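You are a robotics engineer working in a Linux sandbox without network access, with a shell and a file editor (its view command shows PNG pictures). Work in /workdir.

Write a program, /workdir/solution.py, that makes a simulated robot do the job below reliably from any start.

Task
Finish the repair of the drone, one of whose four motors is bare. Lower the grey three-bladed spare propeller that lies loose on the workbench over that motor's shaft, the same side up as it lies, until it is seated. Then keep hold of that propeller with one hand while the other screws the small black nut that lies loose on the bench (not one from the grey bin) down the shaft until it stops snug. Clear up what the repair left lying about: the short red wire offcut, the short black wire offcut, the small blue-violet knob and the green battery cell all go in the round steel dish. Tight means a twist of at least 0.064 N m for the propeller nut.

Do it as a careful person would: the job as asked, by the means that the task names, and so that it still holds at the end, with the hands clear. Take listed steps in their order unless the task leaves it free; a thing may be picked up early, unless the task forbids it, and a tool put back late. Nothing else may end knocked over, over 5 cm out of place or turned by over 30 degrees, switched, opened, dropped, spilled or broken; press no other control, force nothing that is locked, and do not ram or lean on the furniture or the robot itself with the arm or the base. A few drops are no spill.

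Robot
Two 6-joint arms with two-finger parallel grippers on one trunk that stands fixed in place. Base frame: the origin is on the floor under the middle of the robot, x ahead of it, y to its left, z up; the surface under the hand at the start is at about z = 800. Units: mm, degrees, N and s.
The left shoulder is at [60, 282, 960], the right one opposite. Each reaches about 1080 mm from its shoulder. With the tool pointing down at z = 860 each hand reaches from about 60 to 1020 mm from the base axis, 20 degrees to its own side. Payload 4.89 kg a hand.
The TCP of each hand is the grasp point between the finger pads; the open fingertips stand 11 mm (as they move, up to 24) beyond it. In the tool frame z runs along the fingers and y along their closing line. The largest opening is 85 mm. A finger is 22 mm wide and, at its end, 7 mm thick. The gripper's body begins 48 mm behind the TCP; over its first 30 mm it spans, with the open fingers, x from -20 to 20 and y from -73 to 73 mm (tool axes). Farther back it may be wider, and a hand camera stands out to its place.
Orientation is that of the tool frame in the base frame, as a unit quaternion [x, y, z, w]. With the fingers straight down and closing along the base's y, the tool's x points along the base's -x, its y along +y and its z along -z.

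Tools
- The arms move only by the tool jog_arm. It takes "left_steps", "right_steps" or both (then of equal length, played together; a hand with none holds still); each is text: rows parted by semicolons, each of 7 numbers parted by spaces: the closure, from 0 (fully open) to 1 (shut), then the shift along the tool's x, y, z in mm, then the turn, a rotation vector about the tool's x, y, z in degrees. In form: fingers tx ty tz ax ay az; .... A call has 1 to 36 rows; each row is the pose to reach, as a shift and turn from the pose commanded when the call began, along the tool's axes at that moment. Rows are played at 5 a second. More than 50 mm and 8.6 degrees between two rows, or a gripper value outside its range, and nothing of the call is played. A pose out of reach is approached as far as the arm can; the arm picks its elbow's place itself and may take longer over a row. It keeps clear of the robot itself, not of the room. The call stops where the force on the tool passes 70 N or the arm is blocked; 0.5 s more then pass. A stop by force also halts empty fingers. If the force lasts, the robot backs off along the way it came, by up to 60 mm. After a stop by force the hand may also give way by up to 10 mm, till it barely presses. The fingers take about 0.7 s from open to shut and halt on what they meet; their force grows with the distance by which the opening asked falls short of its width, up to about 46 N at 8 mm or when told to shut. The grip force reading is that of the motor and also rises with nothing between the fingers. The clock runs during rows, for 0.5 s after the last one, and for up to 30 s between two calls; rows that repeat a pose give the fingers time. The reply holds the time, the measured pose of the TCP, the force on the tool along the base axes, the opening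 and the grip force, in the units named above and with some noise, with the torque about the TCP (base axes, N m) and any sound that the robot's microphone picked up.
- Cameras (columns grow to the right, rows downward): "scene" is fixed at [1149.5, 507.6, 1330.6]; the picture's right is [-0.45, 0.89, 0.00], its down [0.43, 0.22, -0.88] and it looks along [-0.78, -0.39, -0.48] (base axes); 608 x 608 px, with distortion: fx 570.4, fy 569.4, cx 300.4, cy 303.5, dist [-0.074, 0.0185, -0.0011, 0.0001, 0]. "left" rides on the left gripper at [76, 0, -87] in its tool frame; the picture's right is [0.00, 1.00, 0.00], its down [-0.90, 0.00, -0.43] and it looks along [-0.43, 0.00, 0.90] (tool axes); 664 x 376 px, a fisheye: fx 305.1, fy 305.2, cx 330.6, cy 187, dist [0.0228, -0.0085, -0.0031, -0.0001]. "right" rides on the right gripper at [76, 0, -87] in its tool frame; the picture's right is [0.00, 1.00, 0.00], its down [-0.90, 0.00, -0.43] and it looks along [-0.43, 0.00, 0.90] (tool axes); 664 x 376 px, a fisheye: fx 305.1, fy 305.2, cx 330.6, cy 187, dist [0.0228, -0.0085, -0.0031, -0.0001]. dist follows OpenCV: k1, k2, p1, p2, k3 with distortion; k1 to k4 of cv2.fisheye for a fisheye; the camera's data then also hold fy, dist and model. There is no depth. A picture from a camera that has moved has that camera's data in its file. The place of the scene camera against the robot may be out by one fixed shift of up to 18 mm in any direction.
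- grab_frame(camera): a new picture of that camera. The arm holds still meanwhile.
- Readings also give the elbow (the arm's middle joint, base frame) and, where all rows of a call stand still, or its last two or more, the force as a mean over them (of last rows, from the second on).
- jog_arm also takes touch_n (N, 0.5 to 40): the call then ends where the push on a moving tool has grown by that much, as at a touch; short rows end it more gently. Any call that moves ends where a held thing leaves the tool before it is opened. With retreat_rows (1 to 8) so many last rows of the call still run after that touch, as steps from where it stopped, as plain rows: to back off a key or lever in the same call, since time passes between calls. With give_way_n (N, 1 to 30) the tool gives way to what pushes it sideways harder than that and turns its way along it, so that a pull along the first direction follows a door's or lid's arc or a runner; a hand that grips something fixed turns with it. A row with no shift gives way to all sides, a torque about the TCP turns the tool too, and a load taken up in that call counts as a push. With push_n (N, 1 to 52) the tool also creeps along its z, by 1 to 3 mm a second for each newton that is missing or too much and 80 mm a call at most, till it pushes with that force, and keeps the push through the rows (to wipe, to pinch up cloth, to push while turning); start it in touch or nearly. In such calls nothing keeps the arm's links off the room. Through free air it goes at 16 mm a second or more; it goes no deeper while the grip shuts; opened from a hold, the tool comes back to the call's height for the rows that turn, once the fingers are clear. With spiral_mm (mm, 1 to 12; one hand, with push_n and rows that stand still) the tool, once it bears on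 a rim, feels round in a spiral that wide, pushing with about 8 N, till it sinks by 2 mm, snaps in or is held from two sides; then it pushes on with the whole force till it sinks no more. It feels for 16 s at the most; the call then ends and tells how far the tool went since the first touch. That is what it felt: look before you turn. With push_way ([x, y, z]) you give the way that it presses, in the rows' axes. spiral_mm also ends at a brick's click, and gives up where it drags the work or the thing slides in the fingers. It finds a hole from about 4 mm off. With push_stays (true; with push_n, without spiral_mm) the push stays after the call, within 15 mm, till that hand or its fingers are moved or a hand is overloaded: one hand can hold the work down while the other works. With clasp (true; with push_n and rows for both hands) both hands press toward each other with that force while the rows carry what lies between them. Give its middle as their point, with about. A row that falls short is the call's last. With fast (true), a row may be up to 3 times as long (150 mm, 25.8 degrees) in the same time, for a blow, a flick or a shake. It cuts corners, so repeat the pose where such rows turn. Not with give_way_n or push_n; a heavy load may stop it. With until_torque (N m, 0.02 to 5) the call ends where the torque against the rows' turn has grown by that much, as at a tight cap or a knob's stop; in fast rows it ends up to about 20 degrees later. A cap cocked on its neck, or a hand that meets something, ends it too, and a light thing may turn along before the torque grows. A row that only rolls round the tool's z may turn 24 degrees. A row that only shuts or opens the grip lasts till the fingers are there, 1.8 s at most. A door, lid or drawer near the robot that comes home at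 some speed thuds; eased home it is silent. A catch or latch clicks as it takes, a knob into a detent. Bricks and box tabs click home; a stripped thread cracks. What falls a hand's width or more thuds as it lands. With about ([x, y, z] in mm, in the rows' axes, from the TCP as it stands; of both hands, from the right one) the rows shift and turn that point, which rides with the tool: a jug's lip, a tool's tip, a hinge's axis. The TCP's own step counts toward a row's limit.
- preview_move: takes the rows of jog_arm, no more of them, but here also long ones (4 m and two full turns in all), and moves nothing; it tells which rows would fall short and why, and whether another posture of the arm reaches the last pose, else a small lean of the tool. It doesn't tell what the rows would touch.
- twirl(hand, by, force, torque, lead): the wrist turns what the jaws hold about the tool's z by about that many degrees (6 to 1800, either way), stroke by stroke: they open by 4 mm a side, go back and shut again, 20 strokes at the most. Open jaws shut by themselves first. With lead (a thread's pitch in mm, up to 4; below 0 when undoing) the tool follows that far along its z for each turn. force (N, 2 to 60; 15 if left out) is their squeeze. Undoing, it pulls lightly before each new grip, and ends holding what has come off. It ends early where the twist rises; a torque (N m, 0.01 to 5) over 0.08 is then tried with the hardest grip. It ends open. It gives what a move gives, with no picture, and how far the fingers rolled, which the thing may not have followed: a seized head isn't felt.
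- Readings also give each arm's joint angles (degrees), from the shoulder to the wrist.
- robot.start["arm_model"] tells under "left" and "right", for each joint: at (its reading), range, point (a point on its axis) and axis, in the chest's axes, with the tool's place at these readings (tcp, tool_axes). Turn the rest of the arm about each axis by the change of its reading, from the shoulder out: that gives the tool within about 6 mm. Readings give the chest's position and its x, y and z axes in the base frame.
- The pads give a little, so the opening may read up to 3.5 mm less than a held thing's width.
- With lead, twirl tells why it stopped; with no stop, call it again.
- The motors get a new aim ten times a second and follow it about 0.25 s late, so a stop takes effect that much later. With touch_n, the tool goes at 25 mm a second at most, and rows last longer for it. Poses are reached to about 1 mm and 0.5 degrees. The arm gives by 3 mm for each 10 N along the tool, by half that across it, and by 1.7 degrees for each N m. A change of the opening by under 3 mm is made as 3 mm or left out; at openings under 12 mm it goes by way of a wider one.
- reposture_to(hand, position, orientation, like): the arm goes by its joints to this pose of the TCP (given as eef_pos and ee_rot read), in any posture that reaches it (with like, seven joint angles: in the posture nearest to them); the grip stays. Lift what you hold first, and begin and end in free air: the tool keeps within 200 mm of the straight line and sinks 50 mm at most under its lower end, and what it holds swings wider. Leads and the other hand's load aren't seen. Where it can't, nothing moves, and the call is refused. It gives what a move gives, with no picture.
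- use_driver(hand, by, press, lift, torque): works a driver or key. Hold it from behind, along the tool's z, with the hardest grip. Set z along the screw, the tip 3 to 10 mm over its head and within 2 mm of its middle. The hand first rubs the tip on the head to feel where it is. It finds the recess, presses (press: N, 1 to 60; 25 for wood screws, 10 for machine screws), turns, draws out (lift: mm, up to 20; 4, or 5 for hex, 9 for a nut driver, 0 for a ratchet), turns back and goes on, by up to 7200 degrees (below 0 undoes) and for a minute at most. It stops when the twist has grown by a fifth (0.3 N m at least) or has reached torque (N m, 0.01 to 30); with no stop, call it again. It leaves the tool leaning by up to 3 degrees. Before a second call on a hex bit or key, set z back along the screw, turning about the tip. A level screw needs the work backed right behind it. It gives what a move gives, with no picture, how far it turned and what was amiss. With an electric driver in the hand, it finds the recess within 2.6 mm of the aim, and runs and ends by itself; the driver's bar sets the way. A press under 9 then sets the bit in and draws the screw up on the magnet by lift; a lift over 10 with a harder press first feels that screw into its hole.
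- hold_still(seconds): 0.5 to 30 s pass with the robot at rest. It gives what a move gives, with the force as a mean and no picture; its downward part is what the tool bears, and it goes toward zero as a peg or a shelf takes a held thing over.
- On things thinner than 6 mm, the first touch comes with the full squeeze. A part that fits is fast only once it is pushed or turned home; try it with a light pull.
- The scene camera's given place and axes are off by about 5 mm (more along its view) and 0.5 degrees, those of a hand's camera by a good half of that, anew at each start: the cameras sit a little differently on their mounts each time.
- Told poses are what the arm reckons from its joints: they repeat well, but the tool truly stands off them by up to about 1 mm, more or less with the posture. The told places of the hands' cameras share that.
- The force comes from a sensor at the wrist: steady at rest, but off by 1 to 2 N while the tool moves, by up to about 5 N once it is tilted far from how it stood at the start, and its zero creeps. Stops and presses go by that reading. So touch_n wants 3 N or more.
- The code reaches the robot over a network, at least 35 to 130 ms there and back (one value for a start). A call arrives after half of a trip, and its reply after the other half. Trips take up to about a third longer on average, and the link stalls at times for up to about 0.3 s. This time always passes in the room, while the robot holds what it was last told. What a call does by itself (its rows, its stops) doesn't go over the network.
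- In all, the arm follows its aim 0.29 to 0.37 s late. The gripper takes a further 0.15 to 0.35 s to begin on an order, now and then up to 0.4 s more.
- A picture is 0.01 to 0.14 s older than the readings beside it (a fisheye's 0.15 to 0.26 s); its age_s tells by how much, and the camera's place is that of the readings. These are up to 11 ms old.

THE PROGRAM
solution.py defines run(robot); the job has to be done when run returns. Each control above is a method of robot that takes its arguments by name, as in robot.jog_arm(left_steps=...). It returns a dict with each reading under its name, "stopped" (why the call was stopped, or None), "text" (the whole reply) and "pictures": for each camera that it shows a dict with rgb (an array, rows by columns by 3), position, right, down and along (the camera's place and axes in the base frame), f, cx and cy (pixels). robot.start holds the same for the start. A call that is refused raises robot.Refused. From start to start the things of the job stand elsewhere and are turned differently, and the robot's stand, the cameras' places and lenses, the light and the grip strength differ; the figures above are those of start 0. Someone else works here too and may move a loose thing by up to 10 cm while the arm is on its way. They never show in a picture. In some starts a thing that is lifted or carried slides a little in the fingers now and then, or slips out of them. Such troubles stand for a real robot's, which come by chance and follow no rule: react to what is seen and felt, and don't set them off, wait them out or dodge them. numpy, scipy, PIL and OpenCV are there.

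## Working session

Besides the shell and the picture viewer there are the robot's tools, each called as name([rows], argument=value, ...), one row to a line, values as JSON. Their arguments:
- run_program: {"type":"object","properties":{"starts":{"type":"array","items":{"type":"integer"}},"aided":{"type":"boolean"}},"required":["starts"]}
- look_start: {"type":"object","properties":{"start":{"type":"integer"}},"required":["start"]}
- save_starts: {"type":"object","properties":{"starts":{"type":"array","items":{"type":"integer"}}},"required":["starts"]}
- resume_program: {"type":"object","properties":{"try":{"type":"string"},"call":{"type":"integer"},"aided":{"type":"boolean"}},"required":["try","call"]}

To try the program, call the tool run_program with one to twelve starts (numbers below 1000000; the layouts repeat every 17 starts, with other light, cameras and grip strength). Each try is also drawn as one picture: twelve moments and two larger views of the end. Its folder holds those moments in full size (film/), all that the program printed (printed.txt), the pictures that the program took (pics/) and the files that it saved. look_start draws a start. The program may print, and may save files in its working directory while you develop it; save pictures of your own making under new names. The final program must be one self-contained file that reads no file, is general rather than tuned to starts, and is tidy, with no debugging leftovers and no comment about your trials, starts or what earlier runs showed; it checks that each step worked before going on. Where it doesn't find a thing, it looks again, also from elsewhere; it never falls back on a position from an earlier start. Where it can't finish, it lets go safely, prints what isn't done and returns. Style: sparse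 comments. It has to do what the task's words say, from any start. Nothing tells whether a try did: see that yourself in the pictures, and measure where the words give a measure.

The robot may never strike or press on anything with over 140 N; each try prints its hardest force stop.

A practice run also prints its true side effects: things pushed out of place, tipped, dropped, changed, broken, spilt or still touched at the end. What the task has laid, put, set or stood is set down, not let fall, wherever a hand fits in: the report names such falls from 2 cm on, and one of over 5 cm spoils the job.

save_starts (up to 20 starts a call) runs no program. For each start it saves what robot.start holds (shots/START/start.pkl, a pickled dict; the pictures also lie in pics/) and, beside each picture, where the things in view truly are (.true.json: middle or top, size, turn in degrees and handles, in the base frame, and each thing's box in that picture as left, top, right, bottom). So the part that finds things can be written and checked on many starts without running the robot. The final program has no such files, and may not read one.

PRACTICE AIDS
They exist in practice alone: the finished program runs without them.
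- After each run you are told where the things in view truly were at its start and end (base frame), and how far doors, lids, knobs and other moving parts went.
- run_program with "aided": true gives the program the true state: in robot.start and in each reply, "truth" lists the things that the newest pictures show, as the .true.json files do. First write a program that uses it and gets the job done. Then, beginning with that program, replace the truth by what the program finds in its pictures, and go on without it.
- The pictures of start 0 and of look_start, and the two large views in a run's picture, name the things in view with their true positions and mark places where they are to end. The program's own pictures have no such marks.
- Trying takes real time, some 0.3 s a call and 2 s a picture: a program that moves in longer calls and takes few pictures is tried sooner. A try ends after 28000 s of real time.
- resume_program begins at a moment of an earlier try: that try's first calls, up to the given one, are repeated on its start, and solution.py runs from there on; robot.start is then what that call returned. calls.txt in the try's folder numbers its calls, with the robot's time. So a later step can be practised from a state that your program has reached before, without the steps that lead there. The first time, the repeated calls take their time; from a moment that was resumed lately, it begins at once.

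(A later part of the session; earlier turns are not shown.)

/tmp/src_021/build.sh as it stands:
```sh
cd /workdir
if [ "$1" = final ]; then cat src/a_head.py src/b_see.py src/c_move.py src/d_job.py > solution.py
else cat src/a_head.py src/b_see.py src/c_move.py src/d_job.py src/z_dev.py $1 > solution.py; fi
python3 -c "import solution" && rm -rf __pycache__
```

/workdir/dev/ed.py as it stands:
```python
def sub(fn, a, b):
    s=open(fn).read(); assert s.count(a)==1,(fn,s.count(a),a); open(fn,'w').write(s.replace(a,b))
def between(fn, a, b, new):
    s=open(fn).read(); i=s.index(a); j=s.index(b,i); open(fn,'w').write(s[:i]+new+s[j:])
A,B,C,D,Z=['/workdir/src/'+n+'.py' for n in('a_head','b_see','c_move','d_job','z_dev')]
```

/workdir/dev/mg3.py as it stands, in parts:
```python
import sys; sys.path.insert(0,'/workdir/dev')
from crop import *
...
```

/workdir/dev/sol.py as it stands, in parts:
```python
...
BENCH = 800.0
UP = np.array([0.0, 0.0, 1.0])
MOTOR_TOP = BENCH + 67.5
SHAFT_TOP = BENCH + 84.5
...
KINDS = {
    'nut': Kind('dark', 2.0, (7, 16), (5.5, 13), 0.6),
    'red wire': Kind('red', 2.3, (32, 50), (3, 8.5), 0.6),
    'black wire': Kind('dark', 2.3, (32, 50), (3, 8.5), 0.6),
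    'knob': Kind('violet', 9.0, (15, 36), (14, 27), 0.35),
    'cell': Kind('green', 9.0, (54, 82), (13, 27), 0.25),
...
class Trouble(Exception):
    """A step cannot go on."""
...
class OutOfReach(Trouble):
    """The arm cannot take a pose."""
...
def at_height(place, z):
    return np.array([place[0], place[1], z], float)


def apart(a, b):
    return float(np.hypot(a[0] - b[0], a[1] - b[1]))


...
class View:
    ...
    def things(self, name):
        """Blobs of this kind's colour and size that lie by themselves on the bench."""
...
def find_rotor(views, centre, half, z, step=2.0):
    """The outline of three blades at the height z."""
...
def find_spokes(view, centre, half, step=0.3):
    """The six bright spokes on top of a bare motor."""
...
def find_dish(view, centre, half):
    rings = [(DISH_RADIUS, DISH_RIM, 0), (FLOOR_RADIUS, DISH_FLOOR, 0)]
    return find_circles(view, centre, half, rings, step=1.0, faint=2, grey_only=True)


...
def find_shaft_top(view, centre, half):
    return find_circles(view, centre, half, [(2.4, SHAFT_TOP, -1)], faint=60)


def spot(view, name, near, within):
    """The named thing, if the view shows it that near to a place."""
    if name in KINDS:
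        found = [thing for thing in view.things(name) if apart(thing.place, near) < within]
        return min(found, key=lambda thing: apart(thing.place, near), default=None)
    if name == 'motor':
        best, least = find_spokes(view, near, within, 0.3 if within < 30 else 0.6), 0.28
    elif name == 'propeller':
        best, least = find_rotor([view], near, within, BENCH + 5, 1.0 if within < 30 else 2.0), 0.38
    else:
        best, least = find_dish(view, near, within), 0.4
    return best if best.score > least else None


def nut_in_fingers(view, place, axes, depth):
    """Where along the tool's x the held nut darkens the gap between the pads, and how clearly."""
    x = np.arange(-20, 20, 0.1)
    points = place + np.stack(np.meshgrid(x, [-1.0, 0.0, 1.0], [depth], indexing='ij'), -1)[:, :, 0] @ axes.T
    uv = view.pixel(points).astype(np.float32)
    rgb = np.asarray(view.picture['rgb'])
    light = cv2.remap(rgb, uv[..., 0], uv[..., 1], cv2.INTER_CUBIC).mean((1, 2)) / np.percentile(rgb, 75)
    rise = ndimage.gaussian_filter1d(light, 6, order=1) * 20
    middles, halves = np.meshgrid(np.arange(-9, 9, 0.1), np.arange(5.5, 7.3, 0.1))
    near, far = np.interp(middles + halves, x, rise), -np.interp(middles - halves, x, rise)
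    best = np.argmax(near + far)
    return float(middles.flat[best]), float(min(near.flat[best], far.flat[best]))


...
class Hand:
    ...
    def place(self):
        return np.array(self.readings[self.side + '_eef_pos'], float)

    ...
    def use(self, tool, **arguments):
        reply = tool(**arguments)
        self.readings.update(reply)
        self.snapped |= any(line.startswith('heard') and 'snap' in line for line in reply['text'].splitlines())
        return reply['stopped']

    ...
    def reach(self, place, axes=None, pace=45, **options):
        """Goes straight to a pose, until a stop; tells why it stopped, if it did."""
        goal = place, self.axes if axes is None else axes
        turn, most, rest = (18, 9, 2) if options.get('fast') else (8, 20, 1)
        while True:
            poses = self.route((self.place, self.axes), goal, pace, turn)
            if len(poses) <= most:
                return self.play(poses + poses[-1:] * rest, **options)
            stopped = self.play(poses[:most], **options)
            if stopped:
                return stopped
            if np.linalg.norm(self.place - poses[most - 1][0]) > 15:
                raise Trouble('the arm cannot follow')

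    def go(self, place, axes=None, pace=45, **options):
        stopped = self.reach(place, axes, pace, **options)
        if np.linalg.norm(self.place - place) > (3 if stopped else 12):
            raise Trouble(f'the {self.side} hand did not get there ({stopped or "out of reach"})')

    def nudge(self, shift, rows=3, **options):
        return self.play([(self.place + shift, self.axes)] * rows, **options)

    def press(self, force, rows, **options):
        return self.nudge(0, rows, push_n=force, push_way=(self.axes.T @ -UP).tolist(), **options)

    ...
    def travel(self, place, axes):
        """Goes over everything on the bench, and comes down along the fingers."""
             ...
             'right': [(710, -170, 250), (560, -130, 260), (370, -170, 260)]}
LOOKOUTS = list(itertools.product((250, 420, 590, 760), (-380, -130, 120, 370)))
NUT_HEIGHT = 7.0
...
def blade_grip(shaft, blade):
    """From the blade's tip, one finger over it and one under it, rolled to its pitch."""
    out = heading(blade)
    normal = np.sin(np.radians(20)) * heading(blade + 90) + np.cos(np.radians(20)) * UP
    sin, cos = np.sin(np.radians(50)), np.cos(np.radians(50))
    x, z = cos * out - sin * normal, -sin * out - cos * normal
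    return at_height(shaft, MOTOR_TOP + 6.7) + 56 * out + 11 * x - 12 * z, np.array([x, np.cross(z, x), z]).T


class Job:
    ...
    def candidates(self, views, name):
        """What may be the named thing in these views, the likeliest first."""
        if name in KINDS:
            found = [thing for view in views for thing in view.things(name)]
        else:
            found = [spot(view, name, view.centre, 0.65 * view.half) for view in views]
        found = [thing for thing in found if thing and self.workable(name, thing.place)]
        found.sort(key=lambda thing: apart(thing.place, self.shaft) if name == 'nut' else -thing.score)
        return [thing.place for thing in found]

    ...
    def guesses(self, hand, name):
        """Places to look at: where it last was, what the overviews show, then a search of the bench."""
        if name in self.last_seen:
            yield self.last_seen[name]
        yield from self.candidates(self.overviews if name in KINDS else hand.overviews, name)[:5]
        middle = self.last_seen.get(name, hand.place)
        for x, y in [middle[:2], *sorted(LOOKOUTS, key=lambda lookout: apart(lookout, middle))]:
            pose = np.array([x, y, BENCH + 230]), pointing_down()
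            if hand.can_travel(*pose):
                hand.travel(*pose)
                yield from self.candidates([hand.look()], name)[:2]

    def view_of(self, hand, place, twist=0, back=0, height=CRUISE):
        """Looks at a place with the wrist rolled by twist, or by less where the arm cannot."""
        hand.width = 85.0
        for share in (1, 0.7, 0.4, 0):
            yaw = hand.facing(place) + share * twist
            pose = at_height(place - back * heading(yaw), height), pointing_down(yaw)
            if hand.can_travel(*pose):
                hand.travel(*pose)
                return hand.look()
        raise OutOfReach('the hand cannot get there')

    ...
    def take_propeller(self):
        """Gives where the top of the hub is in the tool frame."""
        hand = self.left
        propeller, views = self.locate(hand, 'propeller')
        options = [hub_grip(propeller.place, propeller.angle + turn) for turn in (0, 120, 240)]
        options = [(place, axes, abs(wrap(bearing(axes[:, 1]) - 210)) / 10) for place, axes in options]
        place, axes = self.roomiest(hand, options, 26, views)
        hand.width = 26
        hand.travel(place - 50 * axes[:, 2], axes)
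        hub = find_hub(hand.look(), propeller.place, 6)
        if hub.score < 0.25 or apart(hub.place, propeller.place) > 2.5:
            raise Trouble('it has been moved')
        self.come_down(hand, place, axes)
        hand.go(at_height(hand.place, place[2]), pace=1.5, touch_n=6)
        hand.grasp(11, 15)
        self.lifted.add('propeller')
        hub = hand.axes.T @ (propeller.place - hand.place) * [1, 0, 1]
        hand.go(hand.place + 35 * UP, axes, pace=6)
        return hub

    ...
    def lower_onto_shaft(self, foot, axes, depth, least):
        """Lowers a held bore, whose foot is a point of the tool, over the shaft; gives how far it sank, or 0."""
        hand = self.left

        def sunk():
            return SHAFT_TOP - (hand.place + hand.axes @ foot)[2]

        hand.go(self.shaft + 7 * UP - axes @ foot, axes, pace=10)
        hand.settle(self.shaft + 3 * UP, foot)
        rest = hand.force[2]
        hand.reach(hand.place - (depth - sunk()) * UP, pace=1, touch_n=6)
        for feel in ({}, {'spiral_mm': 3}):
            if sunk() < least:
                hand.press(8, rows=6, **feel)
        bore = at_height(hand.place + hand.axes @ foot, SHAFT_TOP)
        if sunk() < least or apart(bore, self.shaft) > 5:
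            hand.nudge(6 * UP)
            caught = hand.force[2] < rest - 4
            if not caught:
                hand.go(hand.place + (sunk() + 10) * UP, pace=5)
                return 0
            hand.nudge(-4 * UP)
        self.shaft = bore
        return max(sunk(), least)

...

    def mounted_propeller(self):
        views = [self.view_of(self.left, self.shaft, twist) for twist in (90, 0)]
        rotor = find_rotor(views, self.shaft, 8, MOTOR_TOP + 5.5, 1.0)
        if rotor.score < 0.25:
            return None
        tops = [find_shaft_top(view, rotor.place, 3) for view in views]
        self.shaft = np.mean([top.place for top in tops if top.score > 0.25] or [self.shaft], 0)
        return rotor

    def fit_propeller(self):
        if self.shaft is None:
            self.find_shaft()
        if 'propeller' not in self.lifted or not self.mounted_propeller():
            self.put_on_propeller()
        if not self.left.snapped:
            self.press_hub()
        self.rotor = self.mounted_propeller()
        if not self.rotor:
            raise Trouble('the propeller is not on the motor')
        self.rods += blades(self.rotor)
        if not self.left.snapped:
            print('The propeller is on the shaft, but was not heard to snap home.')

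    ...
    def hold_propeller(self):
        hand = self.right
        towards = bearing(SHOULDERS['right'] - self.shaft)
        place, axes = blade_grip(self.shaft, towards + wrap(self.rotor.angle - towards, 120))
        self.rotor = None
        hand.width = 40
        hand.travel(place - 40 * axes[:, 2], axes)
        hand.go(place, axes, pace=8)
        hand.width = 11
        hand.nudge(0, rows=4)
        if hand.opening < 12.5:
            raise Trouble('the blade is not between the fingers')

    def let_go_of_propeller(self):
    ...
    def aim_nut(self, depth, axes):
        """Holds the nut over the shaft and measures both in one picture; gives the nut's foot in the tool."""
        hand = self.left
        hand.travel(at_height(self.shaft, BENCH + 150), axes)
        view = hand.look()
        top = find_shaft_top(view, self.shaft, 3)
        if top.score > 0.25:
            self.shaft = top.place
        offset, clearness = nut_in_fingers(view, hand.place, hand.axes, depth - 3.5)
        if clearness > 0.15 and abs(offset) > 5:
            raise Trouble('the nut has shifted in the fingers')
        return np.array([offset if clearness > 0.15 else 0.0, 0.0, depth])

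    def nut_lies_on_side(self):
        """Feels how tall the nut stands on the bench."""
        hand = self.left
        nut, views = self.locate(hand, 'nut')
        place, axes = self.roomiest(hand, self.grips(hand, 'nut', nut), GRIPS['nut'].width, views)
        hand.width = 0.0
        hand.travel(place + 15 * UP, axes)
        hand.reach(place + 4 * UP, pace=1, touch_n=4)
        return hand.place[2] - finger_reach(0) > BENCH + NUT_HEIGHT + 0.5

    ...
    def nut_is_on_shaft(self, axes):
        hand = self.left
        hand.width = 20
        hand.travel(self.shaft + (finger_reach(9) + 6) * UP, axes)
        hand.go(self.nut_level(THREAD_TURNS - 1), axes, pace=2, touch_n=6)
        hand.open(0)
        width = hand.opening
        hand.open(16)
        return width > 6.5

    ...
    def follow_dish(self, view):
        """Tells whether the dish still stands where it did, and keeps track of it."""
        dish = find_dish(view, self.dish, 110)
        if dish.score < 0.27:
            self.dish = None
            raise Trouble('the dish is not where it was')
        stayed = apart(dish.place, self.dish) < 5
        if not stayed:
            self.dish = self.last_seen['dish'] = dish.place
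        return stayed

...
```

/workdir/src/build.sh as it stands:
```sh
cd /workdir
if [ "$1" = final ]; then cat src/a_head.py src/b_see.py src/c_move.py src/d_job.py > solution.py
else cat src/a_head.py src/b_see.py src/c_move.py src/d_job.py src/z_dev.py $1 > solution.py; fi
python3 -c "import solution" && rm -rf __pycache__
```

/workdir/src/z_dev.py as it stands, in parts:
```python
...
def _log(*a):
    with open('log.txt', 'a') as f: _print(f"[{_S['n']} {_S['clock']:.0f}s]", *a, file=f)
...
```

```bash
cd /workdir && cp -r src /tmp/src_before_41 && cat > /tmp/p.py <<'E'
import sys; sys.path.insert(0,'/workdir/dev')
from ed import *
# seeing
between(B,'def spot(','def nut_in_fingers','''def spot(view, name, near, within, leniency=1.0):
    """The named thing, if the view shows it that near to a place."""
    if name in KINDS:
        found = [thing for thing in view.things(name) if apart(thing.place, near) < within]
        return min(found, key=lambda thing: apart(thing.place, near), default=None)
    if name == 'motor':
        best, least = find_spokes(view, near, within, 0.3 if within < 30 else 0.6), 0.25
    elif name == 'propeller':
        best, least = find_rotor([view], near, within, BENCH + 5, 1.0 if within < 30 else 2.0), 0.38
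    else:
        best, least = find_dish(view, near, within), 0.38
    return best if best.score > leniency * least else None


''')
# moving
sub(C,"raise Trouble('the arm cannot follow')","raise OutOfReach('the arm cannot follow')")
between(C,'    def go(','    def nudge(','''    def go(self, place, axes=None, pace=45, **options):
        for _ in range(2):
            stopped = self.reach(place, axes, pace, **options)
            if np.linalg.norm(self.place - place) < (3 if stopped else 12):
                return
            if stopped:
                raise Trouble(f'the {self.side} hand did not get there ({stopped})')
        raise OutOfReach('the hand cannot get there')

''')
# job
sub(D,"""LOOKOUTS = list(itertools.product((250, 420, 590, 760), (-380, -130, 120, 370)))""",
"""LOOKOUTS = {'left': list(itertools.product((250, 420, 590, 760), (-130, 120, 370))),
            'right': list(itertools.product((250, 420, 590, 760), (-380, -130, 120)))}""")
sub(D,'''"""From the blade's tip, one finger over it and one under it, rolled to its pitch."""''','''"""From the blade's tip, a finger on either edge of it, rolled to its pitch."""''')
sub(D,"spot(view, name, view.centre, 0.65 * view.half) for view in views]","spot(view, name, view.centre, 0.65 * view.half, 0.75) for view in views]")
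between(D,"        for x, y in [middle[:2]","    def view_of",'''        for x, y in [middle[:2], *sorted(LOOKOUTS[hand.side], key=lambda lookout: apart(lookout, middle))]:
            with suppress(OutOfReach):
                view = self.view_of(hand, np.array([x, y, BENCH]), height=BENCH + 230)
                yield from self.candidates([view], name)[:2]

''')
sub(D,"if dish.score < 0.27:","if dish.score < 0.29:")
between(D,"    def mounted_propeller","    def fit_propeller",'''    def mounted_propeller(self):
        """Looks for the propeller on the motor, and follows the drone if that has been shifted."""
        for _ in range(2):
            views = [self.view_of(self.left, self.shaft, twist) for twist in (90, 0)]
            rotor = find_rotor(views, self.shaft, 8, MOTOR_TOP + 5.5, 1.0)
            if rotor.score > 0.25:
                tops = [find_shaft_top(view, rotor.place, 3) for view in views]
                self.shaft = np.mean([top.place for top in tops if top.score > 0.25] or [self.shaft], 0)
                return rotor
            rotor = find_rotor(views, self.shaft, 90, MOTOR_TOP + 5.5)
            if rotor.score < 0.25:
                break
            self.shaft = at_height(rotor.place, SHAFT_TOP)
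        return None

''')
sub(D,"""        hand.go(place, axes, pace=8)
        hand.width = 11
        hand.nudge(0, rows=4)
        if hand.opening < 12.5:
            raise Trouble('the blade is not between the fingers')
""","""        hand.go(place, axes, pace=5, touch_n=8)
        hand.width = 11
        hand.nudge(0, rows=4)
        self.check_hold()

    def check_hold(self):
        if self.right.opening < 12.5:
            raise Trouble('the blade is not between the fingers')
""")
sub(D,"""        top = find_shaft_top(view, self.shaft, 3)
        if top.score > 0.25:
            self.shaft = top.place
        offset""","""        top = find_shaft_top(view, self.shaft, 20)
        if top.score < 0.36:
            top = find_shaft_top(view, self.shaft, 2.5)
        if top.score < 0.22:
            raise Trouble('the shaft is not where it was')
        self.shaft = top.place
        offset""")
sub(D,"apart(bore, self.shaft) > 5:","apart(bore, self.shaft) > 3.5:")
sub(D,"""        hand.travel(place + 15 * UP, axes)
        hand.reach(place + 4 * UP, pace=1, touch_n=4)""","""        hand.travel(place + 50 * UP, axes)
        hand.go(place + 15 * UP, axes, pace=5, touch_n=8)
        hand.reach(place + 4 * UP, pace=1, touch_n=4)""")
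sub(D,"""        hand = self.left
        stopped = hand.use(self.robot.twirl,""","""        hand = self.left
        self.check_hold()
        stopped = hand.use(self.robot.twirl,""")
sub(D,"return width > 6.5","return 6.5 < width < 10.5")
E
python3 /tmp/p.py && sh src/build.sh && grep -h "nut_is_on\|twirl\|'by'" runs/0[23]*/log.txt | cut -c1-250 | grep -i "nut_is_on" | head; grep -h -B3 "nut_is_on" runs/0[123]*/log.txt | cut -c1-200 | head -20
```

```text
[114 255s] nut_is_on_shaft () -> False
[170 721s] nut_is_on_shaft () -> False
[194 755s] nut_is_on_shaft () -> False
[218 789s] nut_is_on_shaft () -> True
[236 825s] nut_is_on_shaft () -> False
[801 1158s] nut_is_on_shaft () -> False
[874 1280s] nut_is_on_shaft () -> False
[946 1401s] nut_is_on_shaft () -> False
[1003 1456s] nut_is_on_shaft () -> False
[1060 1510s] nut_is_on_shaft () -> False
[112 252s]   l {'touch_n': 6} [750.9, 78.6, 904.4] F [0.3, 0.5, 0.2] op 19.5
[113 253s]   l  [750.9, 78.6, 904.5] F [0.1, 0.4, 0.2] op 4.3
[114 255s]   l  [750.9, 78.6, 904.5] F [0.6, 0.4, 0.1] op 16.1
[114 255s] nut_is_on_shaft () -> False
--
[168 717s]   l {'touch_n': 6} [751.2, 78.4, 905.8] F [0.5, 0.2, -0.7] op 20.5
[169 719s]   l  [750.6, 77.8, 907.5] F [0.8, -0.2, 0.2] op 0.0 stopped in row 2 (left hand): the held thing left the tool; the commanded pose is now the measured one
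[170 721s]   l  [750.5, 77.7, 907.5] F [0.7, 0.3, -0.7] op 16.1
[170 721s] nut_is_on_shaft () -> False
--
[192 752s]   l {'touch_n': 6} [751.5, 78.1, 905.2] F [0.6, 0.0, -0.5] op 20.1
[193 753s]   l  [751.5, 78.2, 907.6] F [0.3, 1.1, 4.6] op 0.0
[194 755s]   l  [751.4, 78.2, 907.6] F [0.6, 0.4, -0.6] op 16.1
[194 755s] nut_is_on_shaft () -> False
--
[216 786s]   l {'touch_n': 6} [751.3, 77.9, 904.8] F [0.8, 0.2, -0.7] op 20.1
[217 788s]   l  [751.3, 77.9, 905.1] F [0.8, 0.0, -0.7] op 8.7
[218 789s]   l  [751.2, 77.8, 905.1] F [0.8, 0.2, -0.6] op 16.1
[218 789s] nut_is_on_shaft () -> True
--
```

```bash
cd /workdir && cat > /tmp/p.py <<'E'
import sys; sys.path.insert(0,'/workdir/dev')
from ed import *
between(D,"    def mounted_propeller","    def fit_propeller",'''    def mounted_propeller(self):
        """Looks for the propeller on the motor, and follows the drone if that has been shifted."""
        place = self.shaft
        for _ in range(2):
            views = [self.view_of(self.left, place, twist) for twist in (90, 0)]
            rotor = find_rotor(views, place, 8, MOTOR_TOP + 5.5, 1.0)
            if rotor.score > 0.25:
                tops = [find_shaft_top(view, rotor.place, 3) for view in views]
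                places = [top.place for top in tops if top.score > 0.33] or [rotor.place]
                self.shaft = at_height(np.mean(places, 0), SHAFT_TOP)
                return rotor
            place = find_rotor(views, place, 90, MOTOR_TOP + 5.5).place
        return None

''')
E
python3 /tmp/p.py && cat > dev/e24.py <<'E'

_run = run
def run(robot):
    k = int(abs(robot.start['left_eef_pos'][0]) * 10) % 3
    _log('inject', k)
    if k == 0:
        fp = Job.fit_propeller
        def fit(self):
            fp(self); self.shaft = self.shaft + [35, -40, 0]; self.rotor = None
        Job.fit_propeller = fit
    if k == 1:
        hp = Job.hold_propeller
        def hold(self):
            hp(self); self.shaft = self.shaft + [7, -9, 0]
        Job.hold_propeller = hold
    _run(robot)
E
sh src/build.sh dev/e24.py; cat dev/sum.sh
```

```text
# usage: sum.sh runprefix : one short block per run
for r in /workdir/runs/$1_*; do
echo "== $(basename $r) spirals $(grep -c spiral_mm $r/log.txt) previews $(grep -c preview $r/log.txt) sunk $(grep -o 'lower_onto_shaft () -> .*' $r/log.txt | cut -d' ' -f4 | tr '\n' ' ') rolled $(grep -o 'rolled: [0-9]*' $r/log.txt | cut -d' ' -f2 | tr '\n' ' ') endz $(grep 'twist at' $r/log.txt | grep -o '[0-9.]*\] F' | cut -d']' -f1 | tr '\n' ' ') snap $(grep -c 'heard: snap' $r/log.txt) thud $(grep -c thud $r/log.txt) calR $(grep 'calibrate right' $r/log.txt | grep -o 'res.*')"
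done
```

run_program(starts=[203,207,300,301,302,303], aided=true)

```text
start 203: the program ran to its end; ended at 615 s after 277 calls; force stops 0; side effects: none; picture: runs/041_start203/film.png
truly, at the start (base frame, mm): drone motor middle [752.0, 77.0, 859.0], turned to 0.0 degrees (shut 0.0, open 360.0); clockwise spare propeller middle [467.0, 433.0, 805.0], turned -83.0 degrees; lithium cell middle [410.0, -88.0, 809.0], turned -166.0 degrees; steel parts dish middle [444.0, -211.0, 815.0], turned 95.0 degrees; control knob middle [532.0, -61.0, 810.0], turned 159.0 degrees; wire offcut middle [470.0, 26.0, 802.0], turned 161.0 degrees; wire offcut middle [580.0, 9.0, 802.0], turned 168.0 degrees; pitch stick middle [688.0, 364.0, 861.0], turned to 0.0 degrees (shut -28.0, open 28.0); throttle stick middle [676.0, 456.0, 858.0], turned to -28.0 degrees (shut -28.0, open 28.0); arming switch middle [721.0, 472.0, 858.0], turned to -0.0 degrees (shut 0.0, open 40.0); radio power switch middle [684.0, 414.0, 846.0], slid to -0.0 (shut 0.0, open 8.0); radio transmitter middle [690.0, 410.0, 821.0], turned -90.0 degrees; deep kit box catch middle [635.0, -254.0, 854.0], turned to 90.0 degrees (shut 0.0, open 90.0); propeller nut middle [701.0, -110.0, 879.0], turned 180.0 degrees; anticlockwise propeller middle [692.0, -97.0, 873.0], turned 180.0 degrees; drone motor middle [701.0, -110.0, 859.0], turned to -0.0 degrees (shut 0.0, open 360.0)
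truly, at the end (base frame, mm): drone motor middle [753.0, 78.0, 859.0], turned to -79.0 degrees (shut 0.0, open 360.0); clockwise spare propeller middle [769.0, 78.0, 873.0], turned 65.0 degrees; lithium cell middle [468.0, -215.0, 823.0], turned -180.0 degrees; steel parts dish middle [444.0, -211.0, 815.0], turned 95.0 degrees; control knob middle [413.0, -215.0, 824.0], turned 119.0 degrees; wire offcut middle [440.0, -185.0, 816.0], turned 79.0 degrees; wire offcut middle [434.0, -239.0, 816.0], turned -101.0 degrees; voltage knob middle [483.0, -678.0, 884.0], turned to 0.0 degrees (shut 0.0, open 270.0); supply power button middle [540.0, -596.0, 829.0], slid to -0.0 (shut 0.0, open 3.0); deep kit box catch middle [601.0, -335.0, 854.0], turned to 90.0 degrees (shut 0.0, open 90.0); output button middle [521.0, -629.0, 829.0], slid to -0.0 (shut 0.0, open 3.0); servo plug middle [616.0, -338.0, 857.0], turned 167.0 degrees; servo lead middle [663.0, -386.0, 863.0]; marker pen middle [330.0, -660.0, 809.0], turned -100.0 degrees; bench power supply middle [561.0, -670.0, 864.0], turned -120.0 degrees; throttle stick middle [676.0, 456.0, 858.0], turned to -28.0 degrees (shut -28.0, open 28.0)
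truly, parts that move: drone motor turns from 0 (shut) to 360 (open) degrees: 0 at the start, 0 to 0.7 on the way, 0.7 at the end; pitch stick turns from -28 (shut) to 28 (open) degrees: 0 at the start, 0 to 0 on the way, 0 at the end; throttle stick turns from -28 (shut) to 28 (open) degrees: -28 at the start, -28 to -28 on the way, -28 at the end; arming switch turns from 0 (shut) to 40 (open) degrees: -0 at the start, -0 to -0 on the way, -0 at the end; radio power switch slides from 0 (shut) to 8 (open) mm: -0 at the start, -0 to -0 on the way, -0 at the end; deep kit box catch turns from 0 (shut) to 90 (open) degrees: 90 at the start, 90 to 90 on the way, 90 at the end; drone motor turns from 0 (shut) to 360 (open) degrees: -0 at the start, -0 to -0 on the way, 0 at the end; drone motor turns from 0 (shut) to 360 (open) degrees: 0 at the start, -79.4 to 0 on the way, -79 at the end
[277] real 1076 cpu 65 clock 614.8

start 207: the program ran to its end; ended at 572 s after 272 calls; force stops 0; side effects: none; picture: runs/041_start207/film.png
truly, at the start (base frame, mm): drone motor middle [752.0, -23.0, 859.0], turned to 0.0 degrees (shut 0.0, open 360.0); clockwise spare propeller middle [381.0, 274.0, 805.0], turned -97.0 degrees; lithium cell middle [434.0, -119.0, 809.0], turned 165.0 degrees; steel parts dish middle [478.0, -317.0, 815.0], turned -34.0 degrees; control knob middle [554.0, -132.0, 810.0], turned -176.0 degrees; wire offcut middle [525.0, -80.0, 802.0], turned 8.0 degrees; wire offcut middle [593.0, -220.0, 802.0], turned -91.0 degrees; pitch stick middle [688.0, 264.0, 861.0], turned to 0.0 degrees (shut -28.0, open 28.0); radio power switch middle [684.0, 314.0, 846.0], slid to -0.0 (shut 0.0, open 8.0); throttle stick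 middle [676.0, 356.0, 858.0], turned to -28.0 degrees (shut -28.0, open 28.0); glass fuse middle [596.0, 200.0, 802.0], turned -90.0 degrees; radio transmitter middle [690.0, 310.0, 821.0], turned -90.0 degrees; arming switch middle [720.0, 372.0, 858.0], turned to -0.0 degrees (shut 0.0, open 40.0); deep kit box catch middle [601.0, -434.0, 854.0], turned to 90.0 degrees (shut 0.0, open 90.0); deep kit box catch middle [636.0, -354.0, 854.0], turned to 90.0 degrees (shut 0.0, open 90.0); servo plug middle [616.0, -438.0, 857.0], turned 167.0 degrees
truly, at the end (base frame, mm): drone motor middle [752.0, -22.0, 859.0], turned to -0.6 degrees (shut 0.0, open 360.0); clockwise spare propeller middle [745.0, -7.0, 873.0], turned -178.0 degrees; lithium cell middle [498.0, -318.0, 823.0], turned 180.0 degrees; steel parts dish middle [478.0, -317.0, 815.0], turned -34.0 degrees; control knob middle [448.0, -317.0, 824.0], turned 136.0 degrees; wire offcut middle [473.0, -296.0, 816.0], turned 79.0 degrees; wire offcut middle [470.0, -340.0, 816.0], turned -100.0 degrees; deep kit box catch middle [601.0, -434.0, 854.0], turned to 90.0 degrees (shut 0.0, open 90.0); servo plug middle [616.0, -438.0, 857.0], turned 167.0 degrees; plastic cell tub middle [585.0, 525.0, 818.0], turned -176.0 degrees; deep kit box catch middle [636.0, -354.0, 854.0], turned to 90.0 degrees (shut 0.0, open 90.0); servo lead middle [663.0, -486.0, 863.0]; nut driver middle [430.0, 631.0, 812.0], turned -90.0 degrees; joystick module middle [662.0, -394.0, 851.0], turned 67.0 degrees; thumb stick middle [675.0, -400.0, 851.0], turned to -0.0 degrees (shut -25.0, open 25.0); servo horn middle [687.0, -491.0, 866.0], turned to -0.0 degrees (shut -90.0, open 90.0)
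truly, parts that move: drone motor turns from 0 (shut) to 360 (open) degrees: 0 at the start, -0.7 to 0 on the way, -0.6 at the end; pitch stick turns from -28 (shut) to 28 (open) degrees: 0 at the start, 0 to 0 on the way, 0 at the end; radio power switch slides from 0 (shut) to 8 (open) mm: -0 at the start, -0 to -0 on the way, -0 at the end; throttle stick turns from -28 (shut) to 28 (open) degrees: -28 at the start, -28 to -28 on the way, -28 at the end; arming switch turns from 0 (shut) to 40 (open) degrees: -0 at the start, -0 to -0 on the way, -0 at the end; deep kit box catch turns from 0 (shut) to 90 (open) degrees: 90 at the start, 90 to 90 on the way, 90 at the end; deep kit box catch turns from 0 (shut) to 90 (open) degrees: 90 at the start, 90 to 90 on the way, 90 at the end; deep kit box catch turns from 0 (shut) to 90 (open) degrees: 90 at the start, 90 to 90 on the way, 90 at the end
[272] real 984 cpu 59 clock 571.6

start 300: the program ran to its end; ended at 553 s after 259 calls; force stops 0; side effects: none; picture: runs/041_start300/film.png
truly, at the start (base frame, mm): drone motor middle [752.0, 27.0, 859.0], turned to 0.0 degrees (shut 0.0, open 360.0); clockwise spare propeller middle [366.0, 348.0, 805.0], turned 151.0 degrees; lithium cell middle [427.0, -88.0, 809.0], turned -58.0 degrees; steel parts dish middle [498.0, -249.0, 815.0], turned -178.0 degrees; control knob middle [609.0, -26.0, 810.0], turned -72.0 degrees; wire offcut middle [570.0, 58.0, 802.0], turned -172.0 degrees; wire offcut middle [654.0, -70.0, 802.0], turned -86.0 degrees; pitch stick middle [688.0, 314.0, 861.0], turned to 0.0 degrees (shut -28.0, open 28.0); radio power switch middle [684.0, 364.0, 846.0], slid to -0.0 (shut 0.0, open 8.0); glass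 fuse middle [596.0, 250.0, 802.0], turned -90.0 degrees; throttle stick middle [676.0, 406.0, 858.0], turned to -28.0 degrees (shut -28.0, open 28.0); masking tape middle [490.0, 170.0, 812.0], turned 180.0 degrees; radio transmitter middle [690.0, 360.0, 821.0], turned -90.0 degrees; arming switch middle [721.0, 422.0, 858.0], turned to -0.0 degrees (shut 0.0, open 40.0); deep kit box catch middle [635.0, -304.0, 854.0], turned to 90.0 degrees (shut 0.0, open 90.0); propeller nut middle [701.0, -160.0, 879.0], turned 180.0 degrees
truly, at the end (base frame, mm): drone motor middle [752.0, 27.0, 859.0], turned to -36.1 degrees (shut 0.0, open 360.0); clockwise spare propeller middle [744.0, 14.0, 873.0], turned -55.0 degrees; lithium cell middle [508.0, -247.0, 823.0], turned 0.0 degrees; steel parts dish middle [498.0, -249.0, 815.0], turned -178.0 degrees; control knob middle [470.0, -249.0, 824.0], turned -141.0 degrees; wire offcut middle [490.0, -226.0, 816.0], turned -79.0 degrees; wire offcut middle [490.0, -270.0, 816.0], turned -101.0 degrees; deep kit box catch middle [601.0, -385.0, 854.0], turned to 90.0 degrees (shut 0.0, open 90.0); servo plug middle [616.0, -388.0, 857.0], turned 167.0 degrees; servo lead middle [663.0, -436.0, 863.0]; supply power button middle [540.0, -646.0, 829.0], slid to -0.0 (shut 0.0, open 3.0); plastic cell tub middle [585.0, 575.0, 818.0], turned -176.0 degrees; voltage knob middle [483.0, -728.0, 884.0], turned to 0.0 degrees (shut 0.0, open 270.0); throttle stick middle [676.0, 406.0, 858.0], turned to -28.0 degrees (shut -28.0, open 28.0); deep kit box catch middle [635.0, -304.0, 854.0], turned to 90.0 degrees (shut 0.0, open 90.0); output button middle [521.0, -679.0, 829.0], slid to -0.0 (shut 0.0, open 3.0)
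truly, parts that move: drone motor turns from 0 (shut) to 360 (open) degrees: 0 at the start, -36.1 to 0 on the way, -36.1 at the end; pitch stick turns from -28 (shut) to 28 (open) degrees: 0 at the start, 0 to 0 on the way, 0 at the end; radio power switch slides from 0 (shut) to 8 (open) mm: -0 at the start, -0 to -0 on the way, -0 at the end; throttle stick turns from -28 (shut) to 28 (open) degrees: -28 at the start, -28 to -28 on the way, -28 at the end; arming switch turns from 0 (shut) to 40 (open) degrees: -0 at the start, -0 to -0 on the way, -0 at the end; deep kit box catch turns from 0 (shut) to 90 (open) degrees: 90 at the start, 90 to 90 on the way, 90 at the end; deep kit box catch turns from 0 (shut) to 90 (open) degrees: 90 at the start, 90 to 90 on the way, 90 at the end; supply power button slides from 0 (shut) to 3 (open) mm: -0 at the start, -0 to -0 on the way, -0 at the end
[259] real 944 cpu 58 clock 552.9

start 301: the program ran to its end; ended at 559 s after 260 calls; force stops 0; side effects: none; picture: runs/041_start301/film.png
truly, at the start (base frame, mm): drone motor middle [702.0, 27.0, 859.0], turned to 0.0 degrees (shut 0.0, open 360.0); clockwise spare propeller middle [372.0, 435.0, 805.0], turned 158.0 degrees; lithium cell middle [309.0, -16.0, 809.0], turned -27.0 degrees; steel parts dish middle [396.0, -252.0, 815.0], turned -165.0 degrees; control knob middle [474.0, -70.0, 810.0], turned 121.0 degrees; wire offcut middle [413.0, 20.0, 802.0], turned -130.0 degrees; wire offcut middle [533.0, -40.0, 802.0], turned 57.0 degrees; propeller nut middle [651.0, -160.0, 879.0], turned 180.0 degrees; anticlockwise propeller middle [642.0, -147.0, 873.0], turned 180.0 degrees; black battery lead middle [773.0, -168.0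, 915.0]; red battery lead middle [776.0, -175.0, 913.0]; drone motor middle [651.0, -160.0, 859.0], turned to -0.0 degrees (shut 0.0, open 360.0); deep kit box catch middle [585.0, -304.0, 854.0], turned to 90.0 degrees (shut 0.0, open 90.0); drone battery plug middle [761.0, -167.0, 897.0], turned 166.0 degrees; joystick module middle [612.0, -344.0, 851.0], turned 67.0 degrees; drone power socket middle [761.0, -167.0, 885.0], turned 166.0 degrees
truly, at the end (base frame, mm): drone motor middle [702.0, 27.0, 859.0], turned to 1.9 degrees (shut 0.0, open 360.0); clockwise spare propeller middle [694.0, 14.0, 873.0], turned -54.0 degrees; lithium cell middle [402.0, -254.0, 823.0], turned -180.0 degrees; steel parts dish middle [396.0, -252.0, 815.0], turned -165.0 degrees; control knob middle [367.0, -254.0, 824.0], turned 48.0 degrees; wire offcut middle [393.0, -225.0, 816.0], turned 79.0 degrees; wire offcut middle [387.0, -276.0, 816.0], turned -101.0 degrees; deep kit box catch middle [551.0, -385.0, 854.0], turned to 90.0 degrees (shut 0.0, open 90.0); servo plug middle [566.0, -388.0, 857.0], turned 167.0 degrees; servo lead middle [613.0, -436.0, 863.0]; throttle stick middle [626.0, 406.0, 858.0], turned to -28.0 degrees (shut -28.0, open 28.0); plastic cell tub middle [535.0, 575.0, 818.0], turned -176.0 degrees; deep kit box catch middle [585.0, -304.0, 854.0], turned to 90.0 degrees (shut 0.0, open 90.0); joystick module middle [612.0, -344.0, 851.0], turned 67.0 degrees; supply power button middle [490.0, -646.0, 829.0], slid to -0.0 (shut 0.0, open 3.0); servo middle [643.0, -439.0, 851.0], turned 173.0 degrees
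truly, parts that move: drone motor turns from 0 (shut) to 360 (open) degrees: 0 at the start, -1.2 to 2.2 on the way, 1.9 at the end; drone motor turns from 0 (shut) to 360 (open) degrees: -0 at the start, -0 to -0 on the way, 0 at the end; deep kit box catch turns from 0 (shut) to 90 (open) degrees: 90 at the start, 90 to 90 on the way, 90 at the end; drone motor turns from 0 (shut) to 360 (open) degrees: 0 at the start, 0 to 1.9 on the way, 1.9 at the end; deep kit box catch turns from 0 (shut) to 90 (open) degrees: 90 at the start, 90 to 90 on the way, 90 at the end; servo horn turns from -90 (shut) to 90 (open) degrees: -0 at the start, -0 to -0 on the way, -0 at the end; deep kit box catch turns from 0 (shut) to 90 (open) degrees: 90 at the start, 90 to 90 on the way, 90 at the end; supply power button slides from 0 (shut) to 3 (open) mm: -0 at the start, -0 to -0 on the way, -0 at the end
[260] real 951 cpu 60 clock 559.1

start 302: the program ran to its end; ended at 541 s after 258 calls; force stops 0; side effects: none; picture: runs/041_start302/film.png
truly, at the start (base frame, mm): drone motor middle [802.0, 27.0, 859.0], turned to 0.0 degrees (shut 0.0, open 360.0); clockwise spare propeller middle [514.0, 403.0, 805.0], turned -54.0 degrees; lithium cell middle [432.0, -88.0, 809.0], turned -129.0 degrees; steel parts dish middle [471.0, -312.0, 815.0], turned 11.0 degrees; control knob middle [572.0, -90.0, 810.0], turned 21.0 degrees; wire offcut middle [451.0, 18.0, 802.0], turned -137.0 degrees; wire offcut middle [647.0, -116.0, 802.0], turned -38.0 degrees; pitch stick middle [738.0, 314.0, 861.0], turned to 0.0 degrees (shut -28.0, open 28.0); throttle stick middle [726.0, 406.0, 858.0], turned to -28.0 degrees (shut -28.0, open 28.0); radio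 power switch middle [734.0, 364.0, 846.0], slid to -0.0 (shut 0.0, open 8.0); arming switch middle [771.0, 422.0, 858.0], turned to -0.0 degrees (shut 0.0, open 40.0); deep kit box catch middle [685.0, -304.0, 854.0], turned to 90.0 degrees (shut 0.0, open 90.0); radio transmitter middle [740.0, 360.0, 821.0], turned -90.0 degrees; deep kit box catch middle [651.0, -385.0, 854.0], turned to 90.0 degrees (shut 0.0, open 90.0); servo plug middle [666.0, -388.0, 857.0], turned 167.0 degrees; joystick module middle [712.0, -344.0, 851.0], turned 67.0 degrees
truly, at the end (base frame, mm): drone motor middle [802.0, 28.0, 859.0], turned to 2.7 degrees (shut 0.0, open 360.0); clockwise spare propeller middle [793.0, 15.0, 873.0], turned -59.0 degrees; lithium cell middle [503.0, -312.0, 823.0], turned -179.0 degrees; steel parts dish middle [471.0, -312.0, 815.0], turned 11.0 degrees; control knob middle [440.0, -311.0, 824.0], turned -45.0 degrees; wire offcut middle [462.0, -288.0, 816.0], turned -76.0 degrees; wire offcut middle [463.0, -334.0, 816.0], turned -101.0 degrees; deep kit box catch middle [651.0, -385.0, 854.0], turned to 90.0 degrees (shut 0.0, open 90.0); servo plug middle [666.0, -388.0, 857.0], turned 167.0 degrees; voltage knob middle [533.0, -728.0, 884.0], turned to 0.0 degrees (shut 0.0, open 270.0); marker pen middle [380.0, -710.0, 809.0], turned -100.0 degrees; plastic cell tub middle [635.0, 575.0, 818.0], turned -176.0 degrees; output button middle [571.0, -679.0, 829.0], slid to -0.0 (shut 0.0, open 3.0); servo lead middle [713.0, -436.0, 863.0]; nut driver middle [480.0, 681.0, 812.0], turned -90.0 degrees; deep kit box catch middle [685.0, -304.0, 854.0], turned to 90.0 degrees (shut 0.0, open 90.0)
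truly, parts that move: drone motor turns from 0 (shut) to 360 (open) degrees: 0 at the start, 0 to 3.2 on the way, 2.7 at the end; pitch stick turns from -28 (shut) to 28 (open) degrees: 0 at the start, 0 to 0 on the way, 0 at the end; throttle stick turns from -28 (shut) to 28 (open) degrees: -28 at the start, -28 to -28 on the way, -28 at the end; radio power switch slides from 0 (shut) to 8 (open) mm: -0 at the start, -0 to -0 on the way, -0 at the end; arming switch turns from 0 (shut) to 40 (open) degrees: -0 at the start, -0 to -0 on the way, -0 at the end; deep kit box catch turns from 0 (shut) to 90 (open) degrees: 90 at the start, 90 to 90 on the way, 90 at the end; deep kit box catch turns from 0 (shut) to 90 (open) degrees: 90 at the start, 90 to 90 on the way, 90 at the end; voltage knob turns from 0 (shut) to 270 (open) degrees: 0 at the start, 0 to 0 on the way, 0 at the end
[258] real 910 cpu 57 clock 540.6

start 303: the program ran to its end; ended at 589 s after 287 calls; force stops 0; side effects: none; picture: runs/041_start303/film.png
truly, at the start (base frame, mm): drone motor middle [702.0, -23.0, 859.0], turned to 0.0 degrees (shut 0.0, open 360.0); clockwise spare propeller middle [452.0, 335.0, 805.0], turned -114.0 degrees; lithium cell middle [298.0, -173.0, 809.0], turned 155.0 degrees; steel parts dish middle [403.0, -358.0, 815.0], turned 127.0 degrees; control knob middle [508.0, -137.0, 810.0], turned 173.0 degrees; wire offcut middle [484.0, -46.0, 802.0], turned 75.0 degrees; wire offcut middle [562.0, -238.0, 802.0], turned 19.0 degrees; servo horn middle [637.0, -491.0, 866.0], turned to -0.0 degrees (shut -90.0, open 90.0); servo lead middle [613.0, -486.0, 863.0]; thumb stick middle [625.0, -400.0, 851.0], turned to -0.0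 degrees (shut -25.0, open 25.0); servo plug middle [566.0, -438.0, 857.0], turned 167.0 degrees; joystick module middle [612.0, -394.0, 851.0], turned 67.0 degrees; relay middle [655.0, -428.0, 846.0], turned 170.0 degrees; membrane keypad middle [687.0, -434.0, 848.0], turned 170.0 degrees; buzzer middle [656.0, -386.0, 846.0], turned 170.0 degrees; servo middle [643.0, -489.0, 851.0], turned 173.0 degrees
truly, at the end (base frame, mm): drone motor middle [702.0, -22.0, 859.0], turned to -0.9 degrees (shut 0.0, open 360.0); clockwise spare propeller middle [693.0, -35.0, 873.0], turned -57.0 degrees; lithium cell middle [421.0, -359.0, 823.0], turned 180.0 degrees; steel parts dish middle [403.0, -358.0, 815.0], turned 127.0 degrees; control knob middle [374.0, -359.0, 824.0], turned 137.0 degrees; wire offcut middle [398.0, -336.0, 816.0], turned 80.0 degrees; wire offcut middle [393.0, -383.0, 816.0], turned -101.0 degrees; deep kit box catch middle [551.0, -434.0, 854.0], turned to 90.0 degrees (shut 0.0, open 90.0); servo plug middle [566.0, -438.0, 857.0], turned 167.0 degrees; servo lead middle [613.0, -486.0, 863.0]; plastic cell tub middle [535.0, 525.0, 818.0], turned -176.0 degrees; deep kit box catch middle [586.0, -354.0, 854.0], turned to 90.0 degrees (shut 0.0, open 90.0); joystick module middle [612.0, -394.0, 851.0], turned 67.0 degrees; servo horn middle [637.0, -491.0, 866.0], turned to -0.0 degrees (shut -90.0, open 90.0); thumb stick middle [625.0, -400.0, 851.0], turned to -0.0 degrees (shut -25.0, open 25.0); throttle stick middle [626.0, 356.0, 858.0], turned to -28.0 degrees (shut -28.0, open 28.0)
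truly, parts that move: drone motor turns from 0 (shut) to 360 (open) degrees: 0 at the start, -0.9 to 0 on the way, -0.9 at the end; servo horn turns from -90 (shut) to 90 (open) degrees: -0 at the start, -0 to -0 on the way, -0 at the end; thumb stick turns from -25 (shut) to 25 (open) degrees: -0 at the start, -0 to -0 on the way, -0 at the end; deep kit box catch turns from 0 (shut) to 90 (open) degrees: 90 at the start, 90 to 90 on the way, 90 at the end; deep kit box catch turns from 0 (shut) to 90 (open) degrees: 90 at the start, 90 to 90 on the way, 90 at the end; pitch stick turns from -28 (shut) to 28 (open) degrees: 0 at the start, 0 to 0 on the way, 0 at the end; throttle stick turns from -28 (shut) to 28 (open) degrees: -28 at the start, -28 to -28 on the way, -28 at the end; deep kit box catch turns from 0 (shut) to 90 (open) degrees: 90 at the start, 90 to 90 on the way, 90 at the end
[287] real 999 cpu 65 clock 589.0
```

```bash
cd /workdir; sh dev/sum.sh 041; grep -H "inject\|PRINT" runs/041*/log.txt | cut -c6-160; for r in 203 207; do echo == $r; grep -E "find_(spokes|rotor|dish|hub|shaft_top)|nut_in_f" runs/041_start$r/log.txt | awk '{printf "%s:%s ", substr($3,6,5), $NF}'; echo; done; sed -n '/aim_hub/,/attempt/p' runs/041_start203/log.txt | cut -c1-260 | head -30
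```

```text
== 041_start203 spirals 1 previews 0 sunk 14.81 4.20  rolled 1010 900 250  endz 900.3  snap 1 thud 0 calR res 0.46
== 041_start207 spirals 0 previews 0 sunk 14.70 4.20  rolled 1010 900 253  endz 901.9  snap 1 thud 0 calR res 0.25
== 041_start300 spirals 1 previews 0 sunk 15.00 4.40  rolled 1010 900 254  endz 902.2  snap 1 thud 0 calR res 0.33
== 041_start301 spirals 0 previews 0 sunk 15.11 3.80  rolled 1010 900 228  endz 901.7  snap 1 thud 0 calR res 0.24
== 041_start302 spirals 0 previews 0 sunk 14.40 4.10  rolled 1010 900 228  endz 902.3  snap 1 thud 0 calR res 0.17
== 041_start303 spirals 0 previews 0 sunk 14.50 4.40  rolled 1010 900 230  endz 901.4  snap 1 thud 0 calR res 0.12
041_start203/log.txt:[0 0s] inject 0
041_start203/log.txt:[277 615s] PRINT real 1076 cpu 65 clock 614.8
041_start207/log.txt:[0 0s] inject 1
041_start207/log.txt:[272 572s] PRINT real 984 cpu 59 clock 571.6
041_start300/log.txt:[0 0s] inject 2
041_start300/log.txt:[259 553s] PRINT real 944 cpu 58 clock 552.9
041_start301/log.txt:[0 0s] inject 2
041_start301/log.txt:[260 559s] PRINT real 951 cpu 60 clock 559.1
041_start302/log.txt:[0 0s] inject 2
041_start302/log.txt:[258 541s] PRINT real 910 cpu 57 clock 540.6
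041_start303/log.txt:[0 0s] inject 0
041_start303/log.txt:[287 589s] PRINT real 999 cpu 65 clock 589.0
== 203
rotor:s0.30) rotor:s0.42) spoke:s0.15) spoke:s0.38) spoke:s0.40) spoke:s0.47) spoke:s0.41) spoke:s0.38) spoke:s0.48) shaft:s0.47) spoke:s0.42) shaft:s0.39) spoke:s0.38) shaft:s0.36) spoke:s0.47) shaft:s0.46) spoke:s0.48) shaft:s0.45) spoke:s0.48) shaft:s0.64) rotor:s0.53) rotor:s0.34) rotor:s0.53) rotor:s0.55) rotor:s0.54) rotor:s0.45) hub:s0.49) hub:s0.40) hub:s0.35) hub:s0.36) hub:s0.70) spoke:s0.52) rotor:s0.39) shaft:s0.60) shaft:s0.49) rotor:s0.11) rotor:s0.32) rotor:s0.38) shaft:s0.62) shaft:s0.48) shaft:s0.50) n_fin:(-0.80,0.75) dish:s0.16) dish:s0.33) dish:s0.56) dish:s0.59) dish:s0.59) dish:s0.52) dish:s0.51) dish:s0.41) dish:s0.58) dish:s0.47) dish:s0.45) dish:s0.59) dish:s0.36) dish:s0.59) dish:s0.45) dish:s0.61) 
== 207
rotor:s0.37) rotor:s0.50) spoke:s0.15) spoke:s0.28) spoke:s0.33) spoke:s0.38) spoke:s0.40) spoke:s0.31) spoke:s0.38) shaft:s0.43) spoke:s0.40) shaft:s0.49) spoke:s0.31) shaft:s0.31) spoke:s0.39) shaft:s0.37) spoke:s0.40) shaft:s0.43) spoke:s0.42) shaft:s0.60) rotor:s0.58) rotor:s0.36) rotor:s0.65) rotor:s0.68) rotor:s0.59) rotor:s0.50) hub:s0.47) hub:s0.32) hub:s0.42) hub:s0.58) hub:s0.65) spoke:s0.45) rotor:s0.45) shaft:s0.48) shaft:s0.39) shaft:s0.39) n_fin:(0.20,0.58) dish:s0.22) dish:s0.50) dish:s0.41) dish:s0.66) dish:s0.66) dish:s0.65) dish:s0.58) dish:s0.52) dish:s0.65) dish:s0.49) dish:s0.66) dish:s0.37) dish:s0.65) dish:s0.44) dish:s0.65) 
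[65 116s] aim_hub () -> [-9.91 -0.63 17.49]
[66 119s]   l  [750.2, 77.3, 919.0] F [-0.4, 1.7, 1.8] op 12.8
[67 120s]   l {'touch_n': 8} [750.9, 76.5, 916.3] F [-0.5, 1.6, 1.8] op 12.8
[68 121s]   l {'touch_n': 8} [751.0, 76.4, 915.1] F [-0.7, 1.4, 1.6] op 12.8
[69 124s]   l {'touch_n': 6} [751.1, 76.8, 911.8] F [0.1, 1.3, 2.5] op 12.8 stopped in row 9 (left hand): the force on the tool changed by as much as was asked; the commanded pose now lies on the row's line, as far along as the tool got
[70 126s]   l {'push_n': 8} [751.0, 76.8, 911.8] F [-1.3, 1.6, 9.3] op 12.8
[71 143s]   l {'push_n': 8, 'spiral_mm': 3} [752.4, 78.2, 897.8] F [-0.5, 1.2, 2.6] op 12.8 the left tool went since the first touch: [1.4, 1.4, -14.1] stopped in row 6 (left hand): it sank and bears again, or is held from two sides; the commanded pose is now 
[71 143s] lower_onto_shaft () -> 14.81
[72 144s]   l  [752.5, 78.3, 897.7] F [-0.6, 0.9, 7.6] op 12.8
[73 145s]   l  [752.5, 78.3, 897.7] F [-0.9, 1.0, 11.1] op 12.8
[74 146s]   l  [752.5, 78.3, 897.6] F [-1.8, 1.3, 16.5] op 12.8
[75 148s]   l  [752.5, 78.3, 897.5] F [-2.1, 1.3, 20.5] op 12.8
[76 149s]   l  [751.9, 78.2, 896.3] F [-5.1, 1.4, 24.7] op 12.8 heard: snap
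[77 150s]   l  [752.0, 78.1, 896.3] F [0.3, 0.7, 4.0] op 12.8
[78 152s]   l  [752.0, 78.2, 895.7] F [-0.5, 0.7, 1.8] op 25.6
[83 158s] TRUTH [('propeller', 769, 77, 873, 65.0, 0), ('eller nut', 701, -109, 879, 180.0, 0), ('propeller', 692, -96, 873, 180.0, 0)]
[86 161s] find_rotor () -> S([752.97  77.85 873.  ] a85 s0.39)
[86 161s] find_shaft_top () -> S([752.58  77.01 884.5 ] a0 s0.60)
[86 161s] find_shaft_top () -> S([751.81  77.84 884.5 ] a0 s0.49)
[86 161s] attempt (fit the propeller,propeller) -> True
```

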